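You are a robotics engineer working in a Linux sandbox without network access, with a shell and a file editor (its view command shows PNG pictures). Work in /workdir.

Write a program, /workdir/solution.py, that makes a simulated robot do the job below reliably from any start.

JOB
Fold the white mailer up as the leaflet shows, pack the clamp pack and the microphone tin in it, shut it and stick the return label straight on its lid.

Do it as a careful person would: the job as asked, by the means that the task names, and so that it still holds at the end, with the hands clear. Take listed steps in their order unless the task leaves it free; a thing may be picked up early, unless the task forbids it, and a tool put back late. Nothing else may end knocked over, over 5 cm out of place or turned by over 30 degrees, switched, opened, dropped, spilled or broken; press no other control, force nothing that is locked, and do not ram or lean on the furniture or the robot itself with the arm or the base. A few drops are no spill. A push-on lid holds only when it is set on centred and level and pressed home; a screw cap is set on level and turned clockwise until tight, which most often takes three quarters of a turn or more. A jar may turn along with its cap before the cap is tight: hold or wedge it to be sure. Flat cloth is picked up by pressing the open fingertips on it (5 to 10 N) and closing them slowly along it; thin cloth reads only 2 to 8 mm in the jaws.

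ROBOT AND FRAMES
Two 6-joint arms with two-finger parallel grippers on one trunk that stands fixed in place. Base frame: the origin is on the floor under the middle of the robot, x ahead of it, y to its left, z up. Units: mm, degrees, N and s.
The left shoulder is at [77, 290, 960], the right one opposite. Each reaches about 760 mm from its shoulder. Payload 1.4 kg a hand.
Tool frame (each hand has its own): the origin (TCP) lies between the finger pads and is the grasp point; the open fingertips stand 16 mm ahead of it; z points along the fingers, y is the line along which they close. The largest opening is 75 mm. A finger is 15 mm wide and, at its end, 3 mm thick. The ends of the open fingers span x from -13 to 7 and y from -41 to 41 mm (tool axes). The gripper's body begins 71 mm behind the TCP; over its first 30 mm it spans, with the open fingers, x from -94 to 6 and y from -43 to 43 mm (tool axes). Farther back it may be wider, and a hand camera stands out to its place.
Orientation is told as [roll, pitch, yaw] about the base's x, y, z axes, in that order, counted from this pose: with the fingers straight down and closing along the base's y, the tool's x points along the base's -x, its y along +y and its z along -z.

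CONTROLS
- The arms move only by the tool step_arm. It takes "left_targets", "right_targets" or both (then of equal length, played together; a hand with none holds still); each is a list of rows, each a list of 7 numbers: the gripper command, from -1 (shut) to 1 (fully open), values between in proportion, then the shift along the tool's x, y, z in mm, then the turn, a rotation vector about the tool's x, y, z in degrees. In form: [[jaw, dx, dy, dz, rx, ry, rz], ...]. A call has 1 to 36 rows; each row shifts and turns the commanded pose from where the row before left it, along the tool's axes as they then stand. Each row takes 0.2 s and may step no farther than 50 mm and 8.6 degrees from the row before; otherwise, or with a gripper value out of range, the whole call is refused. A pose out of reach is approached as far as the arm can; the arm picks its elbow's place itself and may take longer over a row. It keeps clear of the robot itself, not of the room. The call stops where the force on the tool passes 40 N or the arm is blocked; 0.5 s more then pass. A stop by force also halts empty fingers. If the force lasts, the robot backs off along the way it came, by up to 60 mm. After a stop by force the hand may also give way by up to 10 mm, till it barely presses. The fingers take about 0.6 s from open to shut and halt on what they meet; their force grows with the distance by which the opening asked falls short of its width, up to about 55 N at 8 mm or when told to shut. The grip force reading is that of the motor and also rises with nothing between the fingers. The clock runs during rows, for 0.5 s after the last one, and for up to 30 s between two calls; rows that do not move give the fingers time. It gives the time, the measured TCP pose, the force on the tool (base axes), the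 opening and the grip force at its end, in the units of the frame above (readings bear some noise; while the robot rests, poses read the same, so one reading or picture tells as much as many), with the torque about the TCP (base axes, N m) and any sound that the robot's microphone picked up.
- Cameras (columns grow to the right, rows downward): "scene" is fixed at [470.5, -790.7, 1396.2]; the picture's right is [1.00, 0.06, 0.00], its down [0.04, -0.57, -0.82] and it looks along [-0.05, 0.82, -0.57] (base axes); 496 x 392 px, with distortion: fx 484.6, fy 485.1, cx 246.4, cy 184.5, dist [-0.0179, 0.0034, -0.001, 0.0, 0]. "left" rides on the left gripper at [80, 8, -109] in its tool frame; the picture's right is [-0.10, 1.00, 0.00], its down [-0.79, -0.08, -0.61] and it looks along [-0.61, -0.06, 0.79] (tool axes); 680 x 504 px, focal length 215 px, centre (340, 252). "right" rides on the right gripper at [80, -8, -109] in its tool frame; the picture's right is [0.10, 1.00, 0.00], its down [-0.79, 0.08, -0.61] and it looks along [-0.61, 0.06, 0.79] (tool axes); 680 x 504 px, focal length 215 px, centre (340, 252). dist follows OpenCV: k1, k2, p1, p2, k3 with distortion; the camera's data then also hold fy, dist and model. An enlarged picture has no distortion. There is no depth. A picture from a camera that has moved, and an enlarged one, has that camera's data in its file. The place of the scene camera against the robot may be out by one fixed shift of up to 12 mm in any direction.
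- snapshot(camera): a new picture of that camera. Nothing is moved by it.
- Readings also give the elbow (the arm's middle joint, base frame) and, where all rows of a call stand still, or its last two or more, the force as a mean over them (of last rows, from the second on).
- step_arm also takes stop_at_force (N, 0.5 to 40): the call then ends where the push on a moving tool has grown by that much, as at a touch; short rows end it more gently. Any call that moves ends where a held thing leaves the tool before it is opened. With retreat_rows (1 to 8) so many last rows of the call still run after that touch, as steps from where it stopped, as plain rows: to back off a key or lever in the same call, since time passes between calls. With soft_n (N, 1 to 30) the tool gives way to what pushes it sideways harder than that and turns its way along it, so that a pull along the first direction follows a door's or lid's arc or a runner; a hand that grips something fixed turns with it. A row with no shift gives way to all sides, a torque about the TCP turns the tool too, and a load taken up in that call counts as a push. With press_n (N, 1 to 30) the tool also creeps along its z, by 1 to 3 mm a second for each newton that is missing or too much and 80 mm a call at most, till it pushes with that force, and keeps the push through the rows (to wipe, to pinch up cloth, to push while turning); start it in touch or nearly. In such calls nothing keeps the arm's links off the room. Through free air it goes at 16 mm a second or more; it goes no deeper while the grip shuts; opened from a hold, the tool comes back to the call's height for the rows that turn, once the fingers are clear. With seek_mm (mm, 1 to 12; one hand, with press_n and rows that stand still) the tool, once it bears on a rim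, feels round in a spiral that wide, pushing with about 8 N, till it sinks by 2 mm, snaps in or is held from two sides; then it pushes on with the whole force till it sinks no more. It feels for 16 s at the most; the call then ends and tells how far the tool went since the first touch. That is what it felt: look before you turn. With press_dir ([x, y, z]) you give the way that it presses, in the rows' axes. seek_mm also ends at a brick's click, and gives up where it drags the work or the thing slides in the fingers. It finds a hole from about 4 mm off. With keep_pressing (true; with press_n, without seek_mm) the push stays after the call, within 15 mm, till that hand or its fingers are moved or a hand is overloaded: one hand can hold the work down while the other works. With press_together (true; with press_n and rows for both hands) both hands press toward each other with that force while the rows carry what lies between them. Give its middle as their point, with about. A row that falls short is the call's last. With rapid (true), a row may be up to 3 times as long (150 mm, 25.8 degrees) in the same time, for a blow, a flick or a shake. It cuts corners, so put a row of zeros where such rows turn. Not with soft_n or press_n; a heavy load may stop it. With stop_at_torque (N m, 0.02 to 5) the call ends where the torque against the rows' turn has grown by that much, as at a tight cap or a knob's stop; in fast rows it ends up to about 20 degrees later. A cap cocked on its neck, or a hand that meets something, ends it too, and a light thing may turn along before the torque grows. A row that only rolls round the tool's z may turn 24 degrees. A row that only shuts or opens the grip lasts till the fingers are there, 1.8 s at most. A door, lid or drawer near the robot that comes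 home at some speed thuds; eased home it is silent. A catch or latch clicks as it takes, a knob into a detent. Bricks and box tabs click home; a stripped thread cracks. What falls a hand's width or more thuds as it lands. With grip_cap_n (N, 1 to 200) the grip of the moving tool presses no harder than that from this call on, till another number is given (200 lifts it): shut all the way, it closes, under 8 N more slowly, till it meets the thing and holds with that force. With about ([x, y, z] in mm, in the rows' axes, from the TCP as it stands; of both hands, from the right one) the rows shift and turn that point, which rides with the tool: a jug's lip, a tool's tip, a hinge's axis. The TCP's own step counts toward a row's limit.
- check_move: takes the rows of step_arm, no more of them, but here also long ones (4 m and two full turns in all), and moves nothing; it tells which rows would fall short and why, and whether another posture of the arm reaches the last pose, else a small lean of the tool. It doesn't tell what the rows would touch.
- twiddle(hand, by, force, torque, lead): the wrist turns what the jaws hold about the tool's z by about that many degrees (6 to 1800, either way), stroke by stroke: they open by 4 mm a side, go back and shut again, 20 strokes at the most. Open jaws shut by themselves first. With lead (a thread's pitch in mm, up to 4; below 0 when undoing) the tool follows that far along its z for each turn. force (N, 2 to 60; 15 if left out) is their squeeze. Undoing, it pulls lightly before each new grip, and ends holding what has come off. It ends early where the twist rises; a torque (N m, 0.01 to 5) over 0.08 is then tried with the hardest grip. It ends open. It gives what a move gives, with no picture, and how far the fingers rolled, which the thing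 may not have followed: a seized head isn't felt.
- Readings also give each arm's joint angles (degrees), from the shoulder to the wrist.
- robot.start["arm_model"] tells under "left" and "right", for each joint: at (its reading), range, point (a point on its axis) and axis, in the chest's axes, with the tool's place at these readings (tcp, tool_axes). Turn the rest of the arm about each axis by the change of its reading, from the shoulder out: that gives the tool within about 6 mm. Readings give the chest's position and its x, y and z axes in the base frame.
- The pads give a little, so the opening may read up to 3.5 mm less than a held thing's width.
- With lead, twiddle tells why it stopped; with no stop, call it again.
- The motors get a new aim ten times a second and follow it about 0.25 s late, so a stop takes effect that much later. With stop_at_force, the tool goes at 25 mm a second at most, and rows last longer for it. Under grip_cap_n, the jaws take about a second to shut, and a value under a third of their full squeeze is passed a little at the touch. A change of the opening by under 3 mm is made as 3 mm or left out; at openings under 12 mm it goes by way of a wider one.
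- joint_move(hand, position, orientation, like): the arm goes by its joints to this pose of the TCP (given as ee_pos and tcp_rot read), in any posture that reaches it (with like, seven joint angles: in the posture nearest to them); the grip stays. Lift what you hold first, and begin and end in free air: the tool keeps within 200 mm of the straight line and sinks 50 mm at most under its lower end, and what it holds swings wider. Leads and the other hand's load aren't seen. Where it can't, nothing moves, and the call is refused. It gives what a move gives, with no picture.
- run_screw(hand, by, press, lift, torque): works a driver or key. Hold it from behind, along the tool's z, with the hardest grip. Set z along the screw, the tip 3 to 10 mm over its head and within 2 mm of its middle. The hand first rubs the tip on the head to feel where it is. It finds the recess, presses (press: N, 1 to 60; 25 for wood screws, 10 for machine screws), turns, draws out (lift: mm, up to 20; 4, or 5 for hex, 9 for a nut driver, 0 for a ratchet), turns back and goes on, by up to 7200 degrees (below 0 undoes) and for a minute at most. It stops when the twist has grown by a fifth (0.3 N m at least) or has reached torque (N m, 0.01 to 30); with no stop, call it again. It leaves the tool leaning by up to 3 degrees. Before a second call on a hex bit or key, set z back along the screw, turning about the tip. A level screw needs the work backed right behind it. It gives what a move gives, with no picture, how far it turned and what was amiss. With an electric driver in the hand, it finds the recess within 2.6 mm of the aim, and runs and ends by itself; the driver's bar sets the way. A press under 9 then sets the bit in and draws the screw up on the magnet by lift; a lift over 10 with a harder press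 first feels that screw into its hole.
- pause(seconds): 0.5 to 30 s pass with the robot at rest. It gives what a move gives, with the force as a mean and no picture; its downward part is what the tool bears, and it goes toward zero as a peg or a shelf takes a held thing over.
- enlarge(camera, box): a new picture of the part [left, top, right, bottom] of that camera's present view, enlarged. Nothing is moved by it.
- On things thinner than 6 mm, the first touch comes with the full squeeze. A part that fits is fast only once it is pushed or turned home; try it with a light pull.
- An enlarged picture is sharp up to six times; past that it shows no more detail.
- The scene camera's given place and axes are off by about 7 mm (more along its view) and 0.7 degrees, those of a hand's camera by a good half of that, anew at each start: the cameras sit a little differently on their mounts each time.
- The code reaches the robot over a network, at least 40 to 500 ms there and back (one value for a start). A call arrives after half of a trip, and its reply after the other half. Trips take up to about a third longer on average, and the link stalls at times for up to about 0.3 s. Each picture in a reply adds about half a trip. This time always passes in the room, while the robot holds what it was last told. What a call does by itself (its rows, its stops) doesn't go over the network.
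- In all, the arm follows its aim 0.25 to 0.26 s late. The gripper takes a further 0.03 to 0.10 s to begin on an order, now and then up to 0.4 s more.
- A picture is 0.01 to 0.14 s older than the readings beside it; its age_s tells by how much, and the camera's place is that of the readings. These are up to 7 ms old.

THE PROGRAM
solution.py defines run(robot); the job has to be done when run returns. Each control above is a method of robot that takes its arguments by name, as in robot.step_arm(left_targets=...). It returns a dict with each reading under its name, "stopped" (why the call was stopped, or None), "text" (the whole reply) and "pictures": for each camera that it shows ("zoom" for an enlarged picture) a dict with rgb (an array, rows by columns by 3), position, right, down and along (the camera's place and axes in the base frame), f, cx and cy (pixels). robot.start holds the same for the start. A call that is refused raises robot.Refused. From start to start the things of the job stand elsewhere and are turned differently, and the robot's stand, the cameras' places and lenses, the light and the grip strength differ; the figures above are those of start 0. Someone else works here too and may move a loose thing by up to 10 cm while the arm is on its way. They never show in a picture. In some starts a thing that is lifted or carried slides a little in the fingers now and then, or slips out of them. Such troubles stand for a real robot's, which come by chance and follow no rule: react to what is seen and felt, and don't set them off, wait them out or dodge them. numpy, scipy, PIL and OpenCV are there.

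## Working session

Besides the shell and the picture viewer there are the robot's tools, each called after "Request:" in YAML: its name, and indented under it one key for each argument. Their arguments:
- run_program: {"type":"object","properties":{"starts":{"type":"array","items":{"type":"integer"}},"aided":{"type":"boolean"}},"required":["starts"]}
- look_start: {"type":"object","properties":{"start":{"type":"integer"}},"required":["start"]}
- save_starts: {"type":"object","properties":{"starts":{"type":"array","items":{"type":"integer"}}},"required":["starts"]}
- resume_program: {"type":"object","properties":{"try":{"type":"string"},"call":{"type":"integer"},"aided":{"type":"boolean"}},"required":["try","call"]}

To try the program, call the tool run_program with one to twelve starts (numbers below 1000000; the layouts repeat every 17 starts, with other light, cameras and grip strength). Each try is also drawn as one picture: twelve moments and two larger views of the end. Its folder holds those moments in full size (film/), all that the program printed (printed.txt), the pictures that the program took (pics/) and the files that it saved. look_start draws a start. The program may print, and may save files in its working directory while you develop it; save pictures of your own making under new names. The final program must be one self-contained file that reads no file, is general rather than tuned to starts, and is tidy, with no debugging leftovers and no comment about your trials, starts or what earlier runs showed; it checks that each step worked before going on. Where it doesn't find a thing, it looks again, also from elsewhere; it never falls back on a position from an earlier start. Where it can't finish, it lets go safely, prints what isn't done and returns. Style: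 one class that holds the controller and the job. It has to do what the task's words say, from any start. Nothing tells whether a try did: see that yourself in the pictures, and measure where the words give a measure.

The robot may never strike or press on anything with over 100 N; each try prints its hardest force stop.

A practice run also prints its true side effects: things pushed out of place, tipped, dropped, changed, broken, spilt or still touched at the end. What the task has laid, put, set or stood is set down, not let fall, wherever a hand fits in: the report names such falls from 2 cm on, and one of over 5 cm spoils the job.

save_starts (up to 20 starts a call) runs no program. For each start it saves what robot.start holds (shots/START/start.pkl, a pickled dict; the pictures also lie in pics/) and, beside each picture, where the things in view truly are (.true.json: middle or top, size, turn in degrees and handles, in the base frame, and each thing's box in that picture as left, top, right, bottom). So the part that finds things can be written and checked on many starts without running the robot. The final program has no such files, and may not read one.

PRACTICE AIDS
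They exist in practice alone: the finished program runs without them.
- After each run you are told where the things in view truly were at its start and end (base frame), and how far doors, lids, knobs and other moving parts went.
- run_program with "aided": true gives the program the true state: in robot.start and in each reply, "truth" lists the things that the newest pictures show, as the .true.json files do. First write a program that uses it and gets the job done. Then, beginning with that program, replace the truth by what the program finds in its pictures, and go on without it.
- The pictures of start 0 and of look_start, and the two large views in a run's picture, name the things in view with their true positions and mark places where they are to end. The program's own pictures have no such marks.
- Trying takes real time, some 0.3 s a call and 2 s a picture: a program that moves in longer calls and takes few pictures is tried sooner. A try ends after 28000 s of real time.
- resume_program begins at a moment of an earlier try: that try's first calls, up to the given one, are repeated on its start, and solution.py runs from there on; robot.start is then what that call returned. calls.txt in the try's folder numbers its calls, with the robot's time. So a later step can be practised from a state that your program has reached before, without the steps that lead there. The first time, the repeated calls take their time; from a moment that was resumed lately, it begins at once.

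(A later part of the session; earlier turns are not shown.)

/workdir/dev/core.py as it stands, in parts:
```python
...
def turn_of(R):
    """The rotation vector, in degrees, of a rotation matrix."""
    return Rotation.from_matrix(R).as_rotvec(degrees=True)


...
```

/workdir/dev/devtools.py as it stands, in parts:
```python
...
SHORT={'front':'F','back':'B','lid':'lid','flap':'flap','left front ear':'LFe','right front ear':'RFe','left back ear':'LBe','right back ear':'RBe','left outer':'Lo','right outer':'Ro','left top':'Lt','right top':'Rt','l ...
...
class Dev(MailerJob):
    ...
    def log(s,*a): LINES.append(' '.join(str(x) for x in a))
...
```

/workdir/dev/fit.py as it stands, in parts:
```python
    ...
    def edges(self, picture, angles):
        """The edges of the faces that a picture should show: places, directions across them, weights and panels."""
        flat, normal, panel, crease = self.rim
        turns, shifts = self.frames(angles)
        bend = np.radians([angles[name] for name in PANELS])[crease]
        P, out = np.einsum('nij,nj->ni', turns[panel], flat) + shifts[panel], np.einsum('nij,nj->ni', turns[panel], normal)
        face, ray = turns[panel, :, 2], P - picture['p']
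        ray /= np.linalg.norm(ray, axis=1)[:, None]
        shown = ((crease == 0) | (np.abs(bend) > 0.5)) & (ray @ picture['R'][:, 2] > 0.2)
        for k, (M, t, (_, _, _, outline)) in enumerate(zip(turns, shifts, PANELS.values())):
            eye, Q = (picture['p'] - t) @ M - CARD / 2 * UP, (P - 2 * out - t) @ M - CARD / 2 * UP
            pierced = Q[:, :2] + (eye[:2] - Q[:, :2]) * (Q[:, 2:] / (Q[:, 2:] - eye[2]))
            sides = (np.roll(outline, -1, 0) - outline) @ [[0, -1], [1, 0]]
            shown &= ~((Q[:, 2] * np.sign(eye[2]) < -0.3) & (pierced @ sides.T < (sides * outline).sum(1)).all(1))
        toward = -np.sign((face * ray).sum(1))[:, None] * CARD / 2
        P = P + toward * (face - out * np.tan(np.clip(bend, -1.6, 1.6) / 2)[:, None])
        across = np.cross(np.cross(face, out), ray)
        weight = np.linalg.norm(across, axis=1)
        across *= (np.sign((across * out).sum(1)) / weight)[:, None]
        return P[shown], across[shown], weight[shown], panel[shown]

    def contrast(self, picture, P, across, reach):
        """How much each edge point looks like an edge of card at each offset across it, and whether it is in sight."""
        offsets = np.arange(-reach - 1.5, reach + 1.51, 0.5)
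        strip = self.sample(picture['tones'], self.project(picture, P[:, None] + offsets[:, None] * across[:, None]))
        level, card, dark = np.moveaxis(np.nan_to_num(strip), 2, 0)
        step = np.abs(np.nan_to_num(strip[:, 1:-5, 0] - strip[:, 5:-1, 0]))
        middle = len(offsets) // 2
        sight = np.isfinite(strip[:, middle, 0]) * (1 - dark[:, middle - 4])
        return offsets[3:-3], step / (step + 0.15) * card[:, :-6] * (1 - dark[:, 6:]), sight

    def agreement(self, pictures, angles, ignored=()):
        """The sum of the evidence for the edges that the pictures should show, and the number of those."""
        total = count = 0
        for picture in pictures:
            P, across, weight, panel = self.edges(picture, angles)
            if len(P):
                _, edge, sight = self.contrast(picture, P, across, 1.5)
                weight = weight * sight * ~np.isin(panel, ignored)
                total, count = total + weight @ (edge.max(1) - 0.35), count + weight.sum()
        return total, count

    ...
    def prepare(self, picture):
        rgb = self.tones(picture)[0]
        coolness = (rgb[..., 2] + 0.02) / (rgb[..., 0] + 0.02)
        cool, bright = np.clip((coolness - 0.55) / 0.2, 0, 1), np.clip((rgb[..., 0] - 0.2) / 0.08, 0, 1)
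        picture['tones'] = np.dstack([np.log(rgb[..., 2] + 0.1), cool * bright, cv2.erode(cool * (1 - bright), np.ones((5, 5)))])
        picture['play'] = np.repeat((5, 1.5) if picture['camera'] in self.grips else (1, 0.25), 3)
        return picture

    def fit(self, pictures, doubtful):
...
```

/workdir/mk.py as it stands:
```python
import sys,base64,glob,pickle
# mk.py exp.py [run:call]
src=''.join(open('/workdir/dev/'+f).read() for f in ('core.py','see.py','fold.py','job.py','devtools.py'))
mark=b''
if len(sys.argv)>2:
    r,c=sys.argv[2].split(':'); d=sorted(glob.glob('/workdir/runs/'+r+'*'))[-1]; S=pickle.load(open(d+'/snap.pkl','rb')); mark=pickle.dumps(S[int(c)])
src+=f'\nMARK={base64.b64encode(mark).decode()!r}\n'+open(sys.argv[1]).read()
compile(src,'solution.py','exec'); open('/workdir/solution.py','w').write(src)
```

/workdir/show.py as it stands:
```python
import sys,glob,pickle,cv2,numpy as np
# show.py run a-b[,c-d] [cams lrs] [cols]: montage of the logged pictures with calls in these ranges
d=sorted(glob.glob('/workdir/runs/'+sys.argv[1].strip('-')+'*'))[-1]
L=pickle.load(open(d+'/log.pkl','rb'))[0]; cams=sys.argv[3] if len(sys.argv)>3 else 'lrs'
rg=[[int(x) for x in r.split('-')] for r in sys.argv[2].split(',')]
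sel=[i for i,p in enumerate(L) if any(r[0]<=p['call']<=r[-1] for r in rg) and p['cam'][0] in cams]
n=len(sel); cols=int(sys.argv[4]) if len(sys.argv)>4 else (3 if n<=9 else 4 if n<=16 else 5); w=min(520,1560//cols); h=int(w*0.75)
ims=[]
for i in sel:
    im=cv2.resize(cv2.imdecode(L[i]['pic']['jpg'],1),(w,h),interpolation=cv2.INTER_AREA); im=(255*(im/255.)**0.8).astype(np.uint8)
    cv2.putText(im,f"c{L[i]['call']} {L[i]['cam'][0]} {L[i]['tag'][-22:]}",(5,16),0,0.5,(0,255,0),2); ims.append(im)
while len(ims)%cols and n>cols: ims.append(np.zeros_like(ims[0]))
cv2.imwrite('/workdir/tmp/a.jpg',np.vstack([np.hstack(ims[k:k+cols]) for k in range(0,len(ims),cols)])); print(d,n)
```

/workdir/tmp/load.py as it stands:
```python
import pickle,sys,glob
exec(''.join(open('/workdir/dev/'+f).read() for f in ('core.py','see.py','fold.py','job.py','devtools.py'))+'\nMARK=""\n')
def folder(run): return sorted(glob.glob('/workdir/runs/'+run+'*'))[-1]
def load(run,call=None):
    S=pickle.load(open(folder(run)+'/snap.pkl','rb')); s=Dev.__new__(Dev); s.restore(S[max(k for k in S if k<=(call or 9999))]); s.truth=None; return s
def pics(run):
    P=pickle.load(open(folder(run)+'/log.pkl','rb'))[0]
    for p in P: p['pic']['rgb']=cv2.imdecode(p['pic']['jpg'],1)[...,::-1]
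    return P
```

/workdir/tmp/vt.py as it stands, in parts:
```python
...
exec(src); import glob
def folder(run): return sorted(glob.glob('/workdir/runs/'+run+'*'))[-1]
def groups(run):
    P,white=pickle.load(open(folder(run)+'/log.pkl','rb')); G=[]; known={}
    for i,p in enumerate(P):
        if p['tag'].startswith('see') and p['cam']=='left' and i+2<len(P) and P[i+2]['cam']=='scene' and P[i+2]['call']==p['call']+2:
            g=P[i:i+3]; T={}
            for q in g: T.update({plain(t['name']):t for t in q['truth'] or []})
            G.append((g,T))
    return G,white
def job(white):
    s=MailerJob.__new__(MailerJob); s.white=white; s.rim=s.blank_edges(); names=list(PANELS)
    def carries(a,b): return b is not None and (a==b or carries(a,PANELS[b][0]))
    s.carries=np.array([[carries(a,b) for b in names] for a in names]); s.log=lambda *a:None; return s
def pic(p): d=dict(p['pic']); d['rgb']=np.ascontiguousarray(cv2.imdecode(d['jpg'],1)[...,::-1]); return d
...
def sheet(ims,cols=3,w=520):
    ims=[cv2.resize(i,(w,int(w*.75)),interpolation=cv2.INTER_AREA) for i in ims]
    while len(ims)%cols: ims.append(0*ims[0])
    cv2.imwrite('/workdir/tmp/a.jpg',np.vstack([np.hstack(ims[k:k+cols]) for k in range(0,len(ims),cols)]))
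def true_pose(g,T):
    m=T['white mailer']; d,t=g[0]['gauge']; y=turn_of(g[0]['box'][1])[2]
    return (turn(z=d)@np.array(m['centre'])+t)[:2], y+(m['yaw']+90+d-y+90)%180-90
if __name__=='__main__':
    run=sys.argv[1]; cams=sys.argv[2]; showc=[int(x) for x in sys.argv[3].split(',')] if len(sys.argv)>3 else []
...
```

View /workdir/tmp/a.jpg

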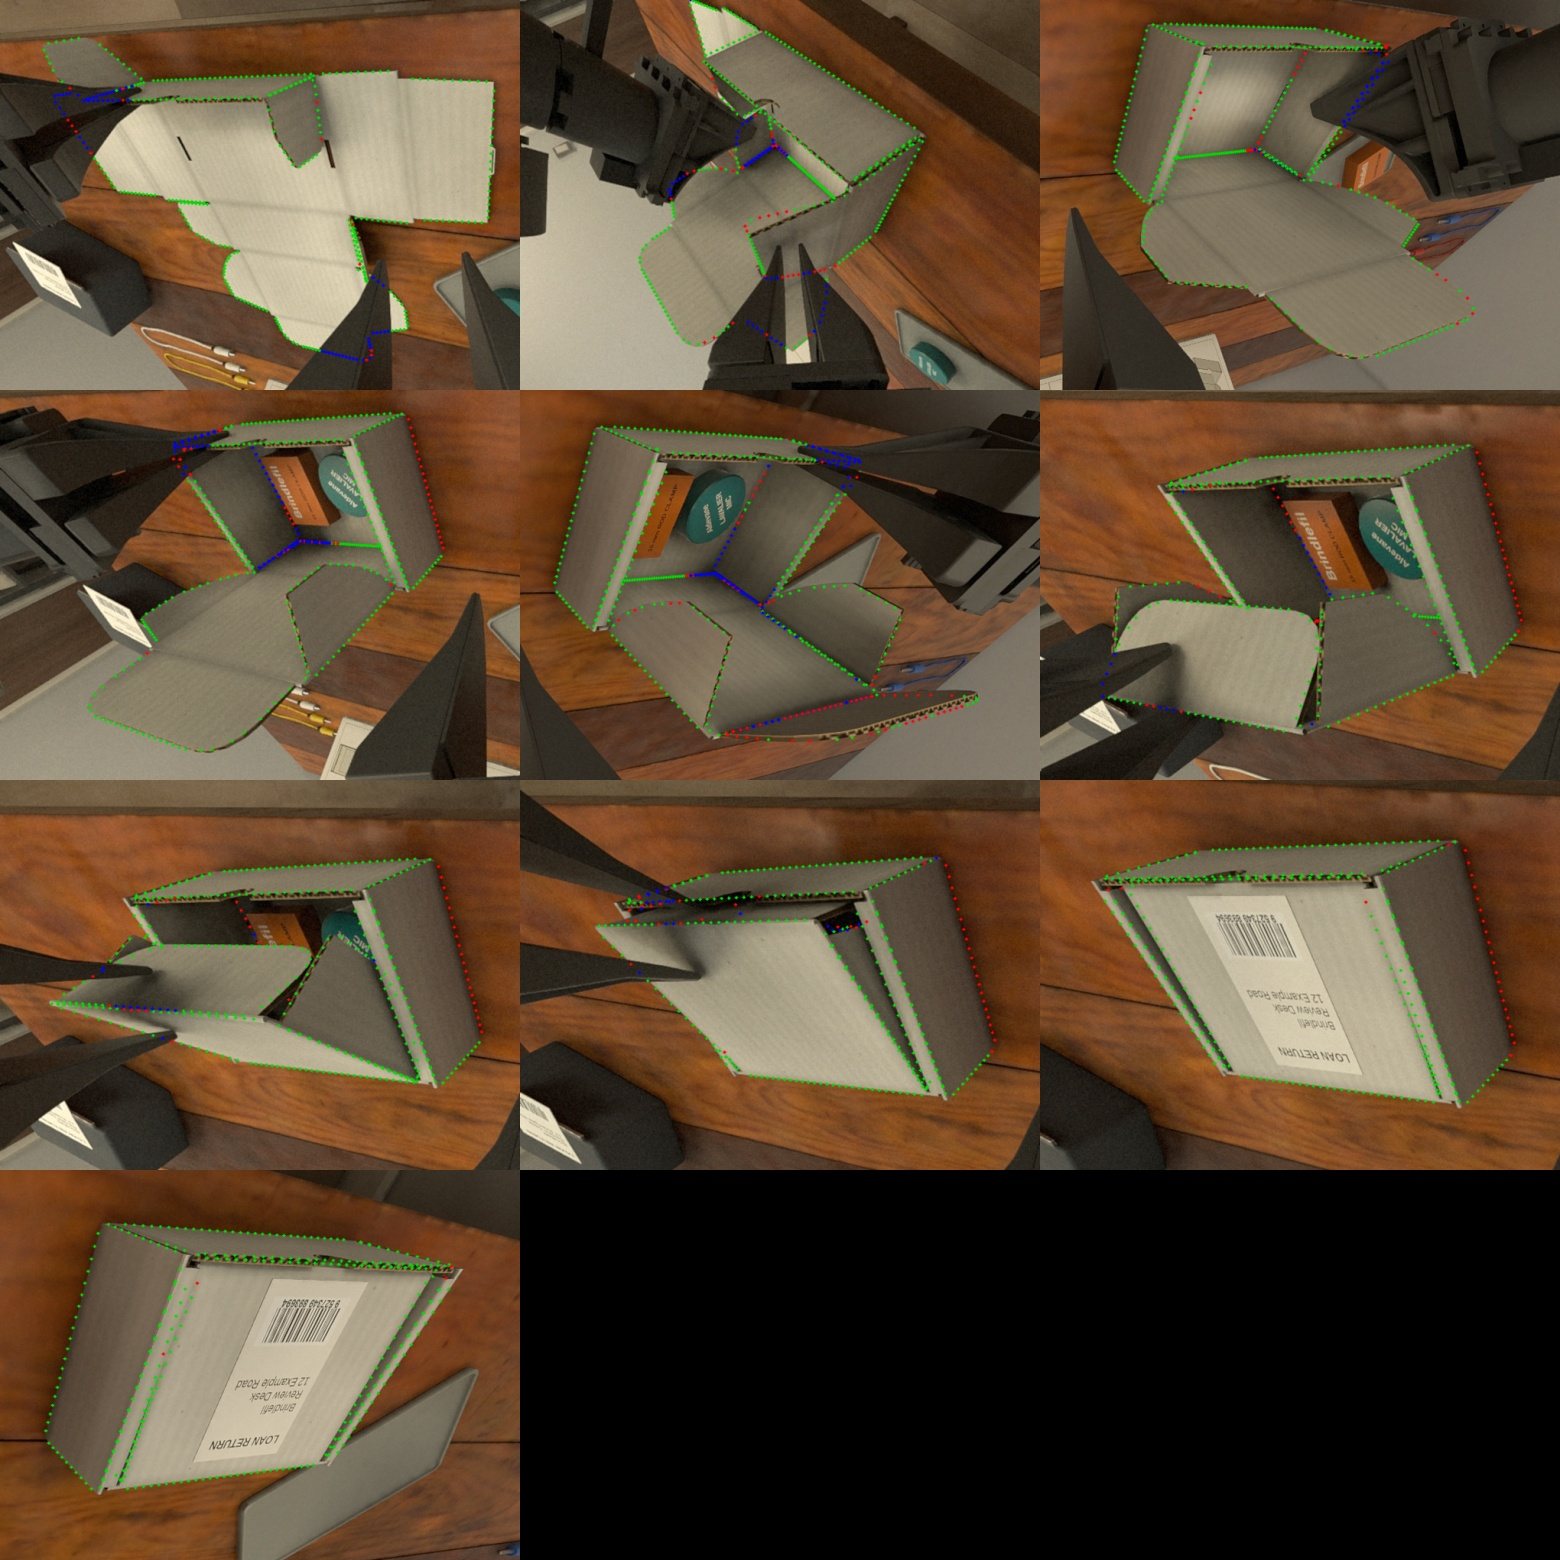

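```bash
cd /workdir; sed -i "s#glob.glob('/workdir/runs/'+run+'\*')#glob.glob('/workdir/runs/'+run) or glob.glob('/workdir/runs/'+run+'*')#" tmp/vt.py tmp/load.py; sed -i "s#glob.glob('/workdir/runs/'+sys.argv\[1\].strip('-')+'\*')#glob.glob('/workdir/runs/'+sys.argv[1]) or glob.glob('/workdir/runs/'+sys.argv[1].strip('-')+'*')#" show.py; sed -i "s#glob.glob('/workdir/runs/'+r+'\*')#glob.glob('/workdir/runs/'+r) or glob.glob('/workdir/runs/'+r+'*')#" mk.py
python3 tmp/vt.py 080_start13 - 456,468,484,497,501,505 >/dev/null; awk '$1>=440 && $1<=522' runs/080_start13/lines.txt | cut -c1-170; echo;  awk '$1>=432 && $1<=514' runs/080_start5/lines.txt | cut -c1-170
```

```text
445 gripped L(-50,40,39) d(-1,1,-3) r(0,0,1) F(-0,0,2) w2 F=91 B=90 LFe=90 RFe=89 LBe=89 Lo=90 Lt=84 Li=95 Ri=87 Lw=91 |box 2,-0,2 y0 t0
450 gripped R(52,-92,115) d(-1,-0,-2) r(-2,0,-1) F(-0,-0,0) w2 F=91 lid=-1 LFe=90 LBe=90 RBe=90 Lo=90 Lt=84 Rt=93 Li=95 Lw=91 |box 2,-0,2 y0 t0
451 bent R(33,-69,118) d(-1,2,-5) r(-0,1,-2) F(1,-1,1) w2 F=91 lid=-2 LFe=90 LBe=89 Lo=90 Lt=84 Rt=93 Li=95 Ri=87 Rw=100 |box 2,-0,2 y0 t0
458 > right wing @386,42,1 F=91 B=90 lid=-1 LFe=89 RFe=89 LBe=89 Lo=90 Lt=84 Li=95 Ri=87 Lw=91 |box 0,0,1 y0 t0
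463 pushed R(39,-43,116) d(4,-2,-6) r(-2,-0,-1) F(-1,-2,3) w34 F=91 lid=-2 LFe=90 LBe=89 RBe=89 Lo=90 Lt=84 Rt=93 Li=95 Rw=135 |box 0,1,1 y0 t0
464 flat R(47,-38,114) d(1,4,-4) r(-2,0,-1) F(-4,-3,2) w6 F=91 LFe=90 LBe=90 RBe=90 Lo=90 Lt=84 Rt=93 Li=95 Rw=172 |box 0,1,2 y0 t0
470 > right wing @386,43,1 F=91 B=90 lid=1 LFe=90 RFe=89 LBe=89 Lo=90 Lt=84 Li=95 Ri=87 Lw=91 |box 0,0,1 y0 t0
477 gripped R(50,-49,178) d(1,3,-3) r(-2,-0,-1) F(1,0,2) w2 F=91 B=90 flap=-2 LFe=90 LBe=89 Lo=90 Lt=84 Li=95 Lw=91 Rw=91 |box 0,0,1 y0 t0
478 bent R(56,-51,162) d(1,5,-3) r(-1,-0,-1) F(-1,-5,4) w2 F=91 lid=-10 flap=91 LFe=90 LBe=89 Lo=90 Lt=84 Rt=93 Li=95 Lw=91 Rw=91 |box 0,0,1 y0 t0
486 > lid @386,43,1 F=91 B=89 lid=-1 LFe=89 RFe=89 LBe=89 Lo=90 Lt=84 Li=95 Ri=87 Lw=91 |box 0,0,1 y0 t0
492 down R(44,-22,159) d(6,2,-1) r(-1,-2,-1) F(0,2,6) w44 F=91 B=90 lid=3 flap=91 LFe=90 LBe=89 Lo=90 Lt=84 Li=95 Lw=91 Rw=91 |box 0,0,1 y0 t0
493 corner R(31,-22,148) d(6,-4,-5) r(-2,-1,-1) F(-3,-1,3) w27 F=91 B=90 lid=7 flap=110 LFe=90 LBe=89 Lo=90 Lt=84 Li=95 Lw=91 Rw=91 |box 0,0,1 y0 t0
500 lid 22 R(11,-21,136) d(-1,-5,-6) r(-3,0,-1) F(-0,-2,4) w27 F=91 B=91 lid=18 flap=118 RFe=89 RBe=90 Ro=90 Rt=93 Ri=87 Lw=91 Rw=91 |box 0,0,1 y0 t0
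504 lid 45 R(-26,-24,101) d(13,-2,6) r(-2,-3,-2) F(1,2,3) w28 F=91 B=91 lid=56 flap=104 RFe=89 RBe=90 Ro=90 Rt=93 Ri=87 Lw=91 Rw=91 |box 1,-1,1 y0 t0
508 lid 68 R(-26,-17,94) d(1,-9,-17) r(-4,0,-1) F(-3,-1,10) w29 F=91 B=90 lid=61 flap=100 RFe=90 RBe=89 Ro=90 Rt=93 Ri=87 Lw=91 Rw=91 |box 8,4,1 y1 t0
512 taken L(17,43,81) d(-11,-1,-2) r(-1,2,-0) F(0,-0,4) w0 F=91 lid=61 flap=100 LFe=90 LBe=89 Lo=90 Lt=84 Rt=93 Li=95 Lw=91 Rw=91 |box 0,0,1 y0 t0
513 out R(-65,-47,159) d(0,1,-0) r(-2,-1,-1) F(2,3,-0) w45 F=91 B=91 lid=67 flap=69 LFe=90 LBe=90 Lo=90 Lt=84 Li=95 Lw=91 Rw=91 |box -0,-2,1 y1 t0
514 press L(7,45,62) d(-5,-3,-1) r(-1,1,-0) F(2,1,8) w0 F=91 B=91 lid=85 flap=59 LFe=90 LBe=90 Lo=90 Lt=84 Li=95 Lw=91 Rw=91 |box -0,-2,1 y1 t0
515 press L(7,46,60) d(-5,-4,0) r(-1,1,-0) F(0,0,11) w0 F=91 B=91 lid=85 flap=55 LFe=90 LBe=90 Lo=90 Lt=84 Li=95 Lw=91 Rw=91 |box -0,-2,1 y1 t0
516 press L(7,47,59) d(-5,-5,2) r(-2,1,-0) F(1,1,16) w0 F=91 B=91 lid=86 flap=52 LFe=90 LBe=90 Lo=90 Lt=84 Li=95 Lw=91 Rw=91 |box -0,-2,1 y1 t0
522 > lid @390,44,6 RFe=90 LBe=90 Lo=90 Ro=90 Lt=84 Rt=93 Li=95 Ri=87 Lw=91 Rw=91 |box 0,0,1 y0 t0

437 gripped L(-53,41,40) d(2,0,-4) r(0,-1,0) F(0,1,2) w2 F=91 B=90 LFe=90 RFe=90 LBe=90 Lo=90 Lt=81 Li=98 Ri=97 Lw=93 |box -1,0,1 y0 t0
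443 gripped R(51,-95,113) d(1,3,0) r(-1,-0,-0) F(-1,-0,1) w2 F=91 lid=-1 LFe=90 LBe=90 RBe=89 Lo=90 Lt=81 Rt=82 Li=98 Lw=93 |box -1,0,2 y0 t0
444 bent R(30,-69,117) d(2,1,-4) r(-0,-0,-1) F(-2,-3,1) w2 F=91 LFe=90 LBe=89 Lo=90 Lt=81 Rt=82 Li=98 Ri=97 Rw=101 |box -1,0,1 y0 t0
451 > right wing @382,36,1 F=90 B=89 LFe=90 RFe=90 LBe=89 Lo=90 Lt=81 Li=98 Ri=97 Lw=93 |box 0,0,1 y0 t0
456 pushed R(40,-45,114) d(3,-0,-4) r(-1,-0,-1) F(-1,-2,1) w34 F=90 lid=-2 LFe=90 LBe=89 RBe=89 Lo=90 Lt=81 Rt=82 Li=98 Rw=133 |box 0,1,1 y0 t0
457 flat R(48,-39,112) d(0,5,-2) r(-1,0,-0) F(-3,-3,2) w6 F=90 LFe=90 LBe=90 RBe=90 Lo=90 Lt=81 Rt=82 Li=98 Rw=172 |box 0,1,2 y0 t0
463 > right wing @382,36,1 F=90 B=90 LFe=90 RFe=90 LBe=90 Lo=90 Lt=81 Li=98 Ri=97 Lw=93 |box 0,0,2 y0 t0
469 gripped R(51,-48,180) d(0,2,-4) r(-1,0,-0) F(-0,-1,1) w2 F=90 B=90 flap=-1 LFe=90 LBe=90 Lo=90 Lt=81 Li=98 Lw=93 Rw=92 |box 0,0,1 y0 t0
470 bent R(58,-51,163) d(-0,5,-4) r(-1,-0,0) F(-1,-3,3) w2 F=90 lid=-11 flap=93 LFe=89 LBe=89 Lo=90 Lt=81 Rt=82 Li=98 Lw=93 Rw=92 |box 1,-0,1 y0 t0
478 > lid @383,36,1 F=90 B=89 lid=-1 LFe=90 RFe=89 LBe=89 Lo=90 Lt=81 Li=98 Ri=97 Lw=93 |box 0,0,2 y0 t0
484 down R(43,-22,153) d(7,2,5) r(-0,-2,-0) F(1,3,5) w44 F=90 B=90 lid=2 flap=104 LFe=90 LBe=89 Lo=90 Lt=81 Li=98 Lw=93 Rw=92 |box 0,0,1 y0 t0
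485 corner R(33,-21,144) d(4,-5,-0) r(-1,-1,-1) F(2,4,6) w26 F=90 lid=6 flap=121 LFe=90 LBe=90 Lo=90 Lt=81 Rt=82 Li=98 Lw=93 Rw=92 |box 0,0,1 y0 t0
492 lid 22 R(13,-21,134) d(-3,-5,-4) r(-2,0,-1) F(3,3,6) w26 F=90 B=91 lid=18 flap=126 RFe=89 RBe=90 Ro=90 Rt=82 Ri=97 Lw=93 Rw=92 |box 0,0,1 y0 t0
496 lid 45 R(-17,-22,108) d(3,-4,-1) r(-1,-1,-1) F(0,2,5) w28 F=90 B=91 lid=47 flap=122 RFe=89 RBe=90 Ro=90 Rt=82 Ri=97 Lw=93 Rw=92 |box -1,0,1 y0 t0
500 lid 68 R(-33,-27,73) d(8,1,4) r(-1,-2,-1) F(-1,0,4) w30 F=90 B=91 lid=76 flap=105 RFe=90 RBe=90 Ro=90 Rt=82 Ri=97 Lw=93 Rw=92 |box 4,-3,1 y1 t0
504 taken L(-1,47,71) d(6,-5,8) r(-2,-2,0) F(-1,1,3) w0 F=90 lid=77 flap=104 LFe=90 LBe=90 Lo=90 Lt=81 Rt=82 Li=98 Lw=93 Rw=92 |box -0,-1,1 y0 t0
505 out R(-68,-49,134) d(-0,0,3) r(-0,-1,-0) F(2,1,-0) w45 F=89 B=91 lid=77 flap=100 LFe=89 LBe=90 Lo=90 Lt=81 Rt=82 Li=98 Lw=93 |box -1,-1,1 y0 t0
506 press L(-2,47,56) d(3,-5,5) r(-2,-1,0) F(-1,1,6) w0 F=89 B=91 lid=92 flap=88 LFe=89 LBe=90 Lo=90 Lt=81 Rt=82 Li=98 Lw=93 |box -1,0,1 y0 t0
507 press L(-2,48,56) d(4,-6,5) r(-2,-1,0) F(2,1,11) w0 F=89 B=91 lid=92 flap=88 LFe=89 LBe=90 Lo=90 Lt=81 Rt=82 Li=98 Lw=93 |box -1,0,1 y0 t0
508 press L(-2,49,55) d(4,-7,6) r(-2,-1,0) F(1,0,15) w0 F=89 B=91 lid=92 flap=88 LFe=89 LBe=90 Lo=90 Lt=81 Rt=82 Li=98 Lw=93 |box -1,0,1 y0 t0
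514 > lid @385,33,2 LFe=89 RFe=89 LBe=90 Lo=90 Ro=90 Lt=81 Rt=82 Li=98 Ri=97 Lw=93 Rw=92 |box 0,0,1 y0 t0
```

View /workdir/tmp/a.jpg

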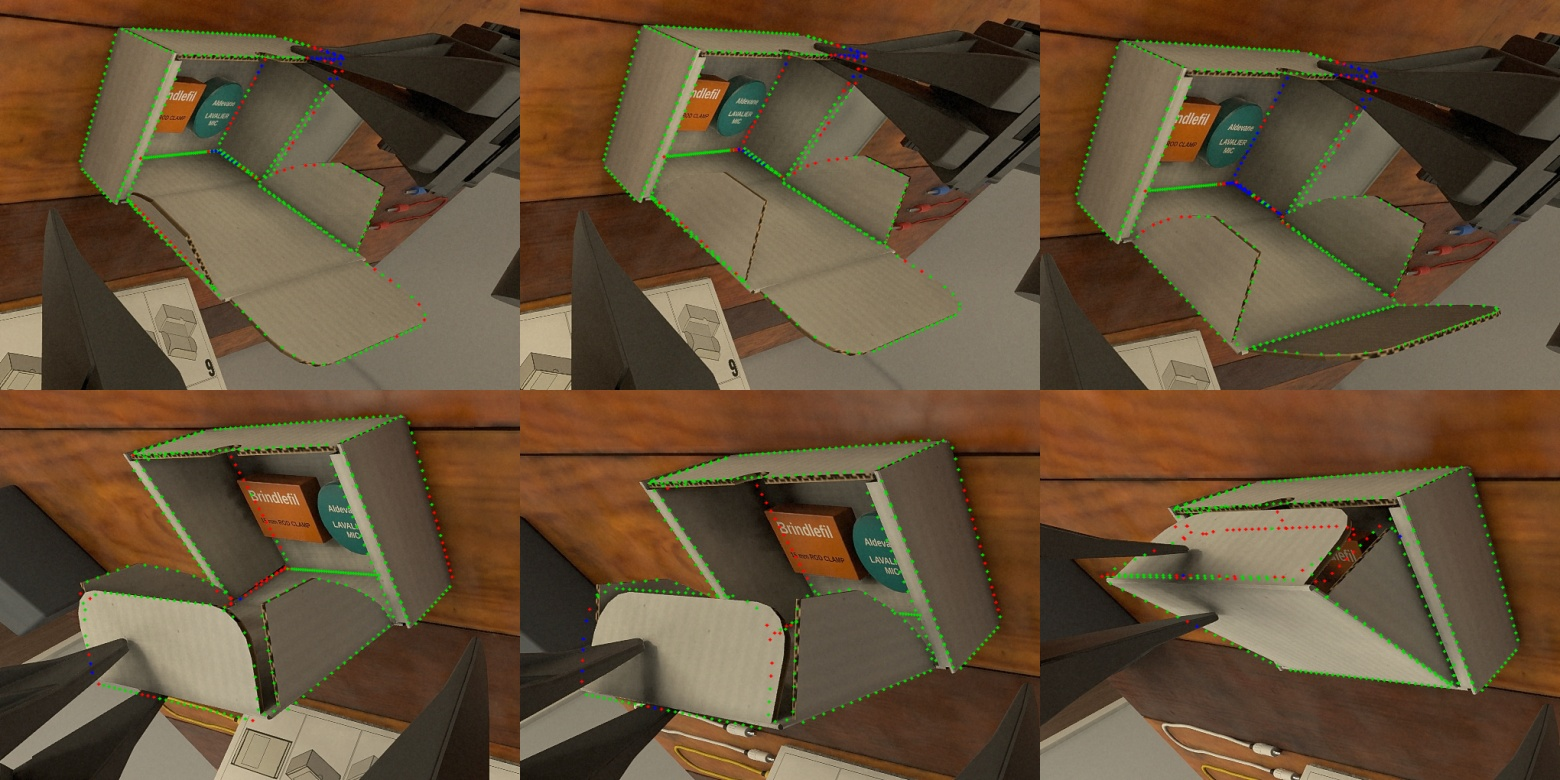

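```bash
cd /workdir; python3 - <<'E'
s=open('dev/fit.py').read()
s=s.replace("""        across *= (np.sign((across * out).sum(1)) / weight)[:, None]
""","""        across *= (np.sign((across * out).sum(1)) / weight)[:, None]
        weight *= np.minimum(np.abs((face * ray).sum(1)) / EDGEON, 1)
""").replace("step / (step + 0.15)","step / (step + HALF)").replace("edge.max(1) - 0.35","edge.max(1) - BASE")
open('dev/fit.py','w').write(s)
E
cat > tmp/vm.py <<'E'
exec(open('/workdir/tmp/vt.py').read().split("if __name__")[0])
runs=sys.argv[1].split(','); D={r:groups(r) for r in runs}
for spec in sys.argv[2:]:
    cams,EDGEON,HALF,BASE=spec.split(','); EDGEON,HALF,BASE=map(float,(EDGEON,HALF,BASE)); out=[]; pe=[]; ae=[]
    for r,(G,white) in D.items():
        s=job(white)
        for g,T in G:
            hands,doubt=g[0]['tag'][4:].split(':'); doubt=[d for d in doubt.split(',') if d]
            if not doubt: continue
            s.box_p,s.box_R=g[0]['box']; s.angle=dict(g[0]['ang']); s.grips=g[0]['grips']; d=doubt[0]
            s.angle.update({k:v['now'] for k,v in T.items() if 'now' in v}); true=s.angle[d]
            if r=='080_start13' and g[0]['call']==520: true=50; s.angle['flap']=52
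            ps=[s.prepare(pic(p)) for p in g if (p['cam'] in hands) or (p['cam'][0] in cams) or (p['cam']!='scene' and 'h' in cams)]
            for p in ps:
                if p['camera']=='scene': p['play']=np.repeat((15,1.5),3)
                elif p['camera'] not in hands: p['play']=np.repeat((5,1.5),3)
            s.fit(ps,doubt); A_=np.arange(-60 if 'ear' in d else -15,136,3); sc=np.array([s.agreement(ps,{**s.angle,d:a})[0] for a in A_])
            near=abs(A_-true)<=7; far=abs(A_-true)>14
            out.append((sc[near].max()-sc[far].max(),r[9:],g[0]['call'],SHORT[d],true,A_[far][sc[far].argmax()]))
            if d in T: ae.append(s.angle[d]-true)
            if 'white mailer' in T: c,y=true_pose(g,T); pe.append(np.r_[s.box_p[:2]-c,turn_of(s.box_R)[2]-y])
    out.sort(); print(spec,'median %.1f'%np.median([o[0] for o in out]),'ang',np.abs(ae).max().round(1),'pose',np.std(pe,0),' '.join('%.1f[%s:%d %s %.0f/%.0f]'%o for o in out[:6]),flush=True)
E
python3 tmp/vm.py 080_start1,080_start5,080_start10,080_start13 -,0.3,0.15,0.35 -,0.3,0.08,0.4 -,0.5,0.08,0.4 h,0.4,0.08,0.4 & python3 tmp/vm.py 080_start1,080_start5,080_start10,080_start13  -,0.4,0.05,0.5  -,0.4,0.08,0.3 s,0.4,0.08,0.4 hs,0.4,0.08,0.4; wait
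```

```text
-,0.3,0.15,0.35 median 6.1 ang 5.1 pose [0.9 1.4 0.4] 0.1[13:456 Rw 50/33] 0.4[1:248 RBe 52/-60] 0.5[10:257 RBe 52/-60] 0.6[13:248 RBe 52/90] 1.1[10:203 LBe 52/78] 1.2[5:194 LBe 52/84]
-,0.4,0.05,0.5 median 4.8 ang 5.4 pose [1.  1.8 0.8] -0.5[5:411 Lw 50/135] -0.1[13:456 Rw 50/102] 0.0[13:418 Lw 50/66] 0.2[5:449 Rw 50/66] 0.3[13:248 RBe 52/87] 0.9[5:194 LBe 52/84]
-,0.3,0.08,0.4 median 5.8 ang 5.2 pose [0.9 1.5 0.5] -0.4[13:456 Rw 50/33] 0.5[1:248 RBe 52/-60] 0.5[13:248 RBe 52/87] 0.9[10:257 RBe 52/-60] 1.1[13:418 Lw 50/33] 1.1[13:194 LBe 52/78]
-,0.4,0.08,0.3 median 5.4 ang 5.3 pose [0.9 1.5 0.5] -2.4[13:418 Lw 50/87] -2.2[5:411 Lw 50/135] -1.8[13:456 Rw 50/135] -1.3[1:248 RBe 52/-60] -1.2[5:449 Rw 50/33] -0.9[13:248 RBe 52/87]
-,0.5,0.08,0.4 median 5.8 ang 6.5 pose [0.9 1.6 0.7] -1.8[13:456 Rw 50/33] -1.7[5:411 Lw 50/135] -1.0[13:418 Lw 50/33] -1.0[5:449 Rw 50/33] -0.5[1:248 RBe 52/-60] -0.1[13:248 RBe 52/90]
s,0.4,0.08,0.4 median 7.0 ang 76.6 pose [0.9 1.6 0.5] -14.4[5:343 Ro 90/135] -4.8[5:248 RBe 52/96] -3.5[5:194 LBe 52/93] -3.5[5:307 Lo 90/69] -3.2[13:456 Rw 50/135] -1.3[13:418 Lw 50/33]
h,0.4,0.08,0.4 median 9.7 ang 4.5 pose [0.9 1.5 0.4] -3.4[5:411 Lw 50/132] -2.1[13:456 Rw 50/75] -0.2[5:449 Rw 50/33] 0.1[13:418 Lw 50/102] 3.0[5:424 Lw 91/135] 3.8[5:181 LFe 99/114]
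hs,0.4,0.08,0.4 median 10.4 ang 4.3 pose [0.9 1.6 0.4] -5.1[5:343 Ro 90/135] -3.8[5:307 Lo 90/69] -2.6[5:411 Lw 50/132] -1.6[13:456 Rw 50/72] -0.9[13:418 Lw 50/105] 2.1[5:449 Rw 50/120]
```

```bash
cd /workdir
awk '$1>=318' runs/080_start10/lines.txt | cut -c1-200 | tail -22; grep -E 'target|gauge|carried| > ' runs/080_start10/lines.txt | cut -c1-100; python3 - <<'E'
exec(open('/workdir/tmp/vt.py').read().split("if __name__")[0])
P,_=pickle.load(open(folder('080_start10')+'/log.pkl','rb')); last=None
for p in P:
    for t in p['truth'] or []:
        if 'tray' in t['name'] or 'tin' in t['name']:
            k=(t['name'],tuple(np.round(t['centre'][:2])))
            if 'tray' in t['name'] and k!=last: print(p['call'],k,t['yaw']); last=k
E
python3 show.py 080_start10 142,167,192,205,211,220,227,291,299,318,328,333 s 4
```

```text
blank 0.6197065 [240.  96. 740.] -14.999999999999998
calibrated on 16 views to 0.6 mm [ 0.5 -0.8  0.5  0.1  0.3 -0.2 -3.5 -3.1  2.5 -0.1 -0.2  0.1 -1.8 -0.3  0.6  2.2 -1.3  4.9  7.8 -0.9 -1.7  0.1  0.2  0.5  8.7 -0.3 -0.4]
gauge -0.4 [-0.3 -0.3]
target [375. -29. 740.] 12.0 from [248.7  95.7 740. ] -15.367013146047322
blank 0.7410182 [366. -27. 740.] 0.0
target [375. -29. 740.] 12.0 from [375.  -23.1 740. ] -0.3670131460473271
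calibrated on 16 views to 0.6 mm [ 0.8 -0.6  0.3  0.1  0.4 -0.1 -3.5 -3.1  2.6 -0.2 -0.2  0.1 -1.9 -0.6  1.   2.1 -1.3  5.   7.5 -1.2 -1.7  0.   0.2  0.5  8.5 -1.5 -0.5 -1.3 -2.5 -0.9]
gauge -1.3 [-2.3 -3.6]
clicks 1
318 > left outer @386,11,-5 F=89 B=88 RFe=94 RBe=82 Ro=1 Rt=1 Li=97 Ri=1 Lw=1 Rw=1 |box 0,0,3 y0 t1
322 gripped L(-0,81,34) d(2,-1,-1) r(-0,-0,0) F(-2,1,1) w9 F=89 LFe=90 RFe=94 LBe=90 RBe=82 Lo=90 Ro=1 Lt=83 Rt=1 Li=98 Rw=1 |box 1,0,3 y0 t1
329 carried L(-1,81,34) d(-0,3,0) r(-0,-0,0) F(2,-2,-1) w9 F=89 B=88 LFe=90 RFe=94 LBe=90 Lo=90 Lt=83 Li=98 Lw=1 |box 1,-0,3 y-0 t1
334 tilted L(-3,96,32) d(5,-2,3) r(-1,-1,0) F(-1,-1,4) w9 F=89 B=88 LFe=89 LBe=89 Lo=90 Lt=83 Rt=1 Li=98 Ri=1 Lw=1 |box -1,8,35 y-1 t23
335 under R(-16,-166,78) d(-0,1,-1) r(-0,-0,-1) F(-2,-1,2) w0 F=89 B=88 LFe=89 LBe=89 Lo=90 Lt=83 Rt=1 Li=98 Ri=1 Lw=1 |box -1,8,35 y-1 t23
336 down R(-14,-140,60) d(-2,0,-4) r(-0,1,-0) F(1,-1,2) w0 F=89 LFe=90 RFe=94 LBe=90 RBe=83 Lo=90 Ro=41 Lt=83 Rt=6 Li=97 Ri=5 |box 4,-0,5 y0 t2
338 a R(-20,-77,97) d(4,0,2) r(0,-1,-1) F(-2,-2,2) w10 F=89 LFe=90 RFe=94 LBe=90 Lo=90 Ro=90 Lt=83 Rt=9 Li=98 Ri=8 Rw=1 |box 3,-0,3 y0 t1
342 b R(-16,-66,63) d(7,-2,-2) r(-1,-0,-1) F(-1,-4,6) w65 LFe=90 RFe=94 LBe=90 RBe=90 Lo=90 Ro=90 Lt=83 Rt=40 Li=98 Ri=13 Rw=1 |box -0,2,2 y0 t1
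343 d R(-17,-69,42) d(8,-3,6) r(-1,-2,-1) F(1,-0,1) w29 F=89 LFe=90 RFe=94 LBe=90 RBe=90 Lo=90 Ro=90 Lt=83 Rt=99 Li=98 Ri=26 |box -0,5,2 y1 t1
trouble with the right outer : right hand out of reach, approached as far as the arm can: row 12 (row 12: the arm would meet the other arm; short by 2.0 mm and 4.0 degrees)
344 trouble L(-5,85,32) d(3,-5,1) r(-1,-0,-0) F(-2,2,6) w9 R(-12,-64,29) d(0,0,0) r(0,0,0) F(-1,-2,3) w33 F=89 LFe=90 RFe=94 LBe=90 RBe=90 Lo=90 Ro=90 Lt=83 Rt=99 Li=98 Ri=47 |box -0,5,2 y1 t1
ERR left hand out of reach, approached as far as the arm can: row 1 (row 1: the arm would meet the other arm; short by 19.0 mm and 4.0 degrees) ['work:1197', 'achieve:1075', 'let_go:1062', 'go:249', '
gauge -0.4 [-0.3 -0.3]
target [375. -29. 740.] 12.0 from [248.7  95.7 740. ] -15.367013146047322
target [375. -29. 740.] 12.0 from [375.  -23.1 740. ] -0.3670131460473271
gauge -1.3 [-2.3 -3.6]
142 > front @379,-25,-0  |box 0,0,2 y0 t0
167 > front @379,-26,-0 LFe=-42 RFe=-42 |box 0,0,2 y0 t0
174 carried R(-48,-48,35) d(-6,-4,-2) r(-1,0,0) F(3,3,2) w2 F=90 LFe=-42 RFe=-42 |box 6,1,2 y-0 t0
192 > left front ear @376,-4,-1 F=90 LFe=96 RFe=-42 |box 0,0,2 y0 t0
205 > left back ear @379,0,-1 F=91 LFe=96 RFe=-42 RBe=1 Lo=1 Ro=1 Rt=1 Ri=1 |box 0,0,3 y0 t1
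207 carried R(-53,-49,37) d(-4,-8,-2) r(-2,0,-0) F(3,2,2) w2 F=90 LFe=96 RFe=-42 RBe=1 Lo=1 Ro=1 Rt=
220 > left back ear @364,-8,-0 F=90 LFe=96 RFe=-42 RBe=1 Lo=1 Ro=1 Rt=1 Ri=1 |box 0,0,3 y0 t1
246 > right front ear @367,-7,-0 F=89 LFe=96 RFe=95 LBe=90 Lo=1 Rt=1 Ri=1 |box 0,0,2 y0 t0
259 > right back ear @368,-11,-1 F=90 LFe=95 RFe=95 LBe=89 Lo=5 Rt=1 Ri=1 |box 0,0,2 y0 t0
268 > right back ear @368,-11,-1 F=90 LFe=95 RFe=95 LBe=89 Lo=5 Rt=1 Ri=1 |box 0,0,2 y0 t0
270 carried L(-52,47,33) d(-5,7,-1) r(2,1,0) F(3,-2,-2) w2 F=89 LFe=95 RFe=95 LBe=89 Lo=5 Rt=1 Ri=1 
310 carried R(21,-77,31) d(-0,1,-2) r(-0,0,0) F(-2,-0,1) w2 F=89 B=88 LFe=89 RFe=94 RBe=83 Ro=1 Lt=8
318 > left outer @386,11,-5 F=89 B=88 RFe=94 RBe=82 Ro=1 Rt=1 Li=97 Ri=1 Lw=1 Rw=1 |box 0,0,3 y0 t1
329 carried L(-1,81,34) d(-0,3,0) r(-0,-0,0) F(2,-2,-1) w9 F=89 B=88 LFe=90 RFe=94 LBe=90 Lo=90 Lt=8
3 ('loan tray', (np.float64(455.0), np.float64(277.0))) -7.0
72 ('loan tray', (np.float64(474.0), np.float64(276.0))) 3.0
225 ('loan tray', (np.float64(477.0), np.float64(277.0))) 5.0
/workdir/runs/080_start10 12
```

View /workdir/tmp/a.jpg

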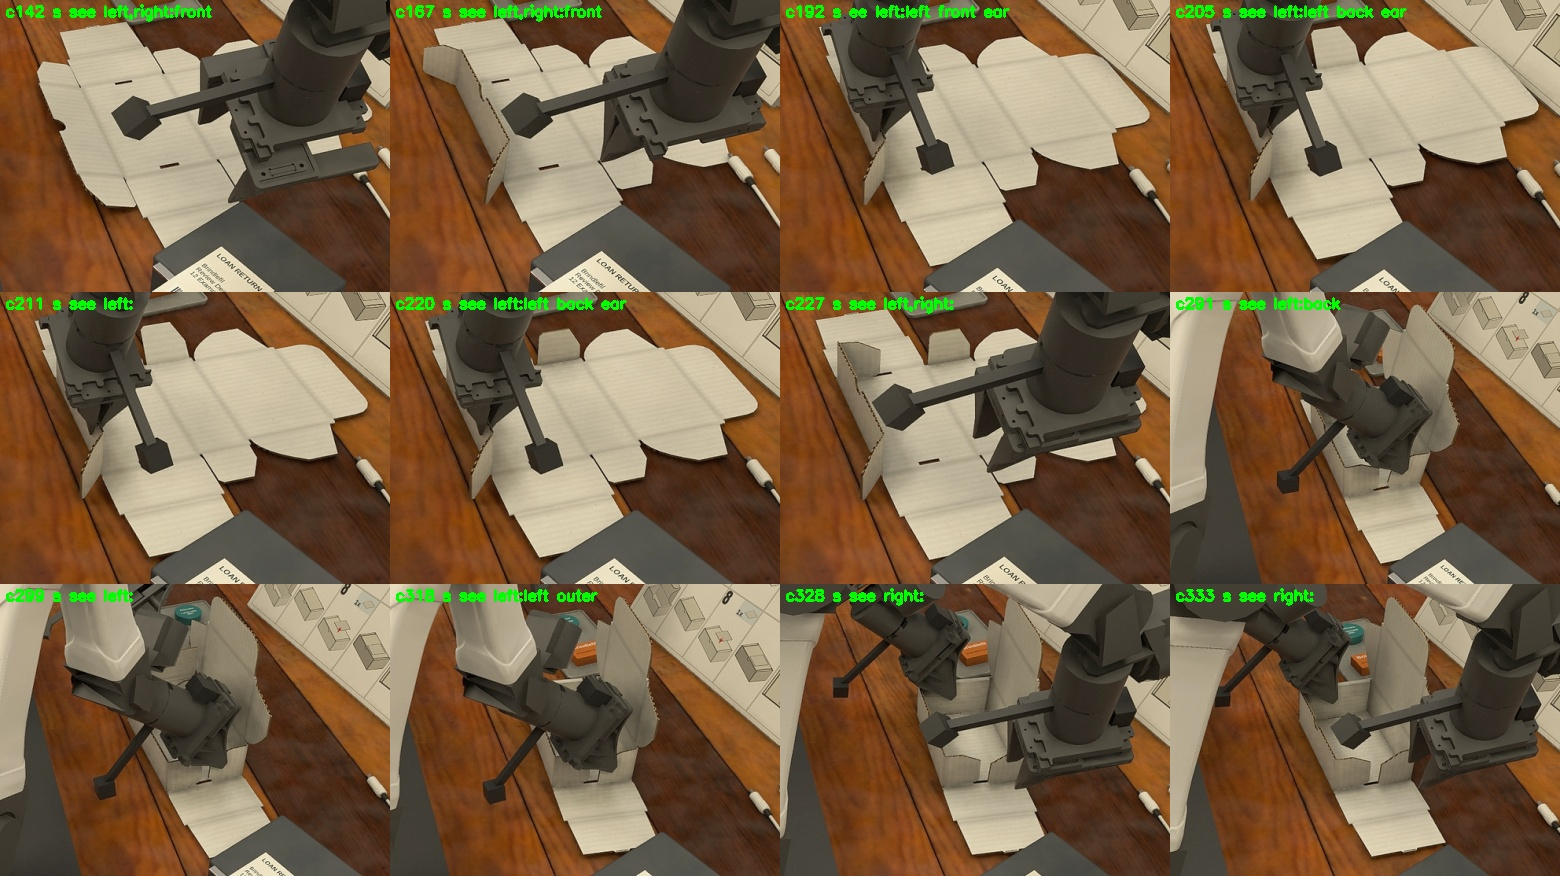

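```bash
cd /workdir; python3 - <<'E'
exec(open('/workdir/tmp/vt.py').read().split("if __name__")[0])
ims=[]
for r in ('080_start5','080_start13','080_start1'):
    P,_=pickle.load(open(folder(r)+'/log.pkl','rb'))
    for p in P:
        if (p['tag'][:5] in ('thing','label') and p['cam']!='scene') or (p['tag']=='held' and r!='080_start13') or (p['tag']=='in tin' and r=='080_start5'):
            im=(255*(pic(p)['rgb'][...,::-1]/255.)**0.8).astype(np.uint8).copy(); cv2.putText(im,f"{r[9:]} c{p['call']} {p['cam'][0]} {p['tag']}",(5,26),0,0.9,(0,255,0),2); ims.append(im)
print(len(ims)); sheet(ims[:16],4,390)
E
grep -E "name|picked|set " runs/080_start1/lines.txt | cut -c1-330
```

```text
16
   {'name': 'clamp pack', 'centre': [419.0, 340.0, 752.0], 'size': [56.0, 40.0, 17.0], 'yaw': 113.0, 'tilt': 0, 'foot_top_z': [744.0, 761.0]}
   {'name': 'clamp pack', 'centre': [392.0, 325.0, 752.0], 'size': [56.0, 40.0, 17.0], 'yaw': 108.0, 'tilt': 0, 'foot_top_z': [744.0, 761.0]}
```

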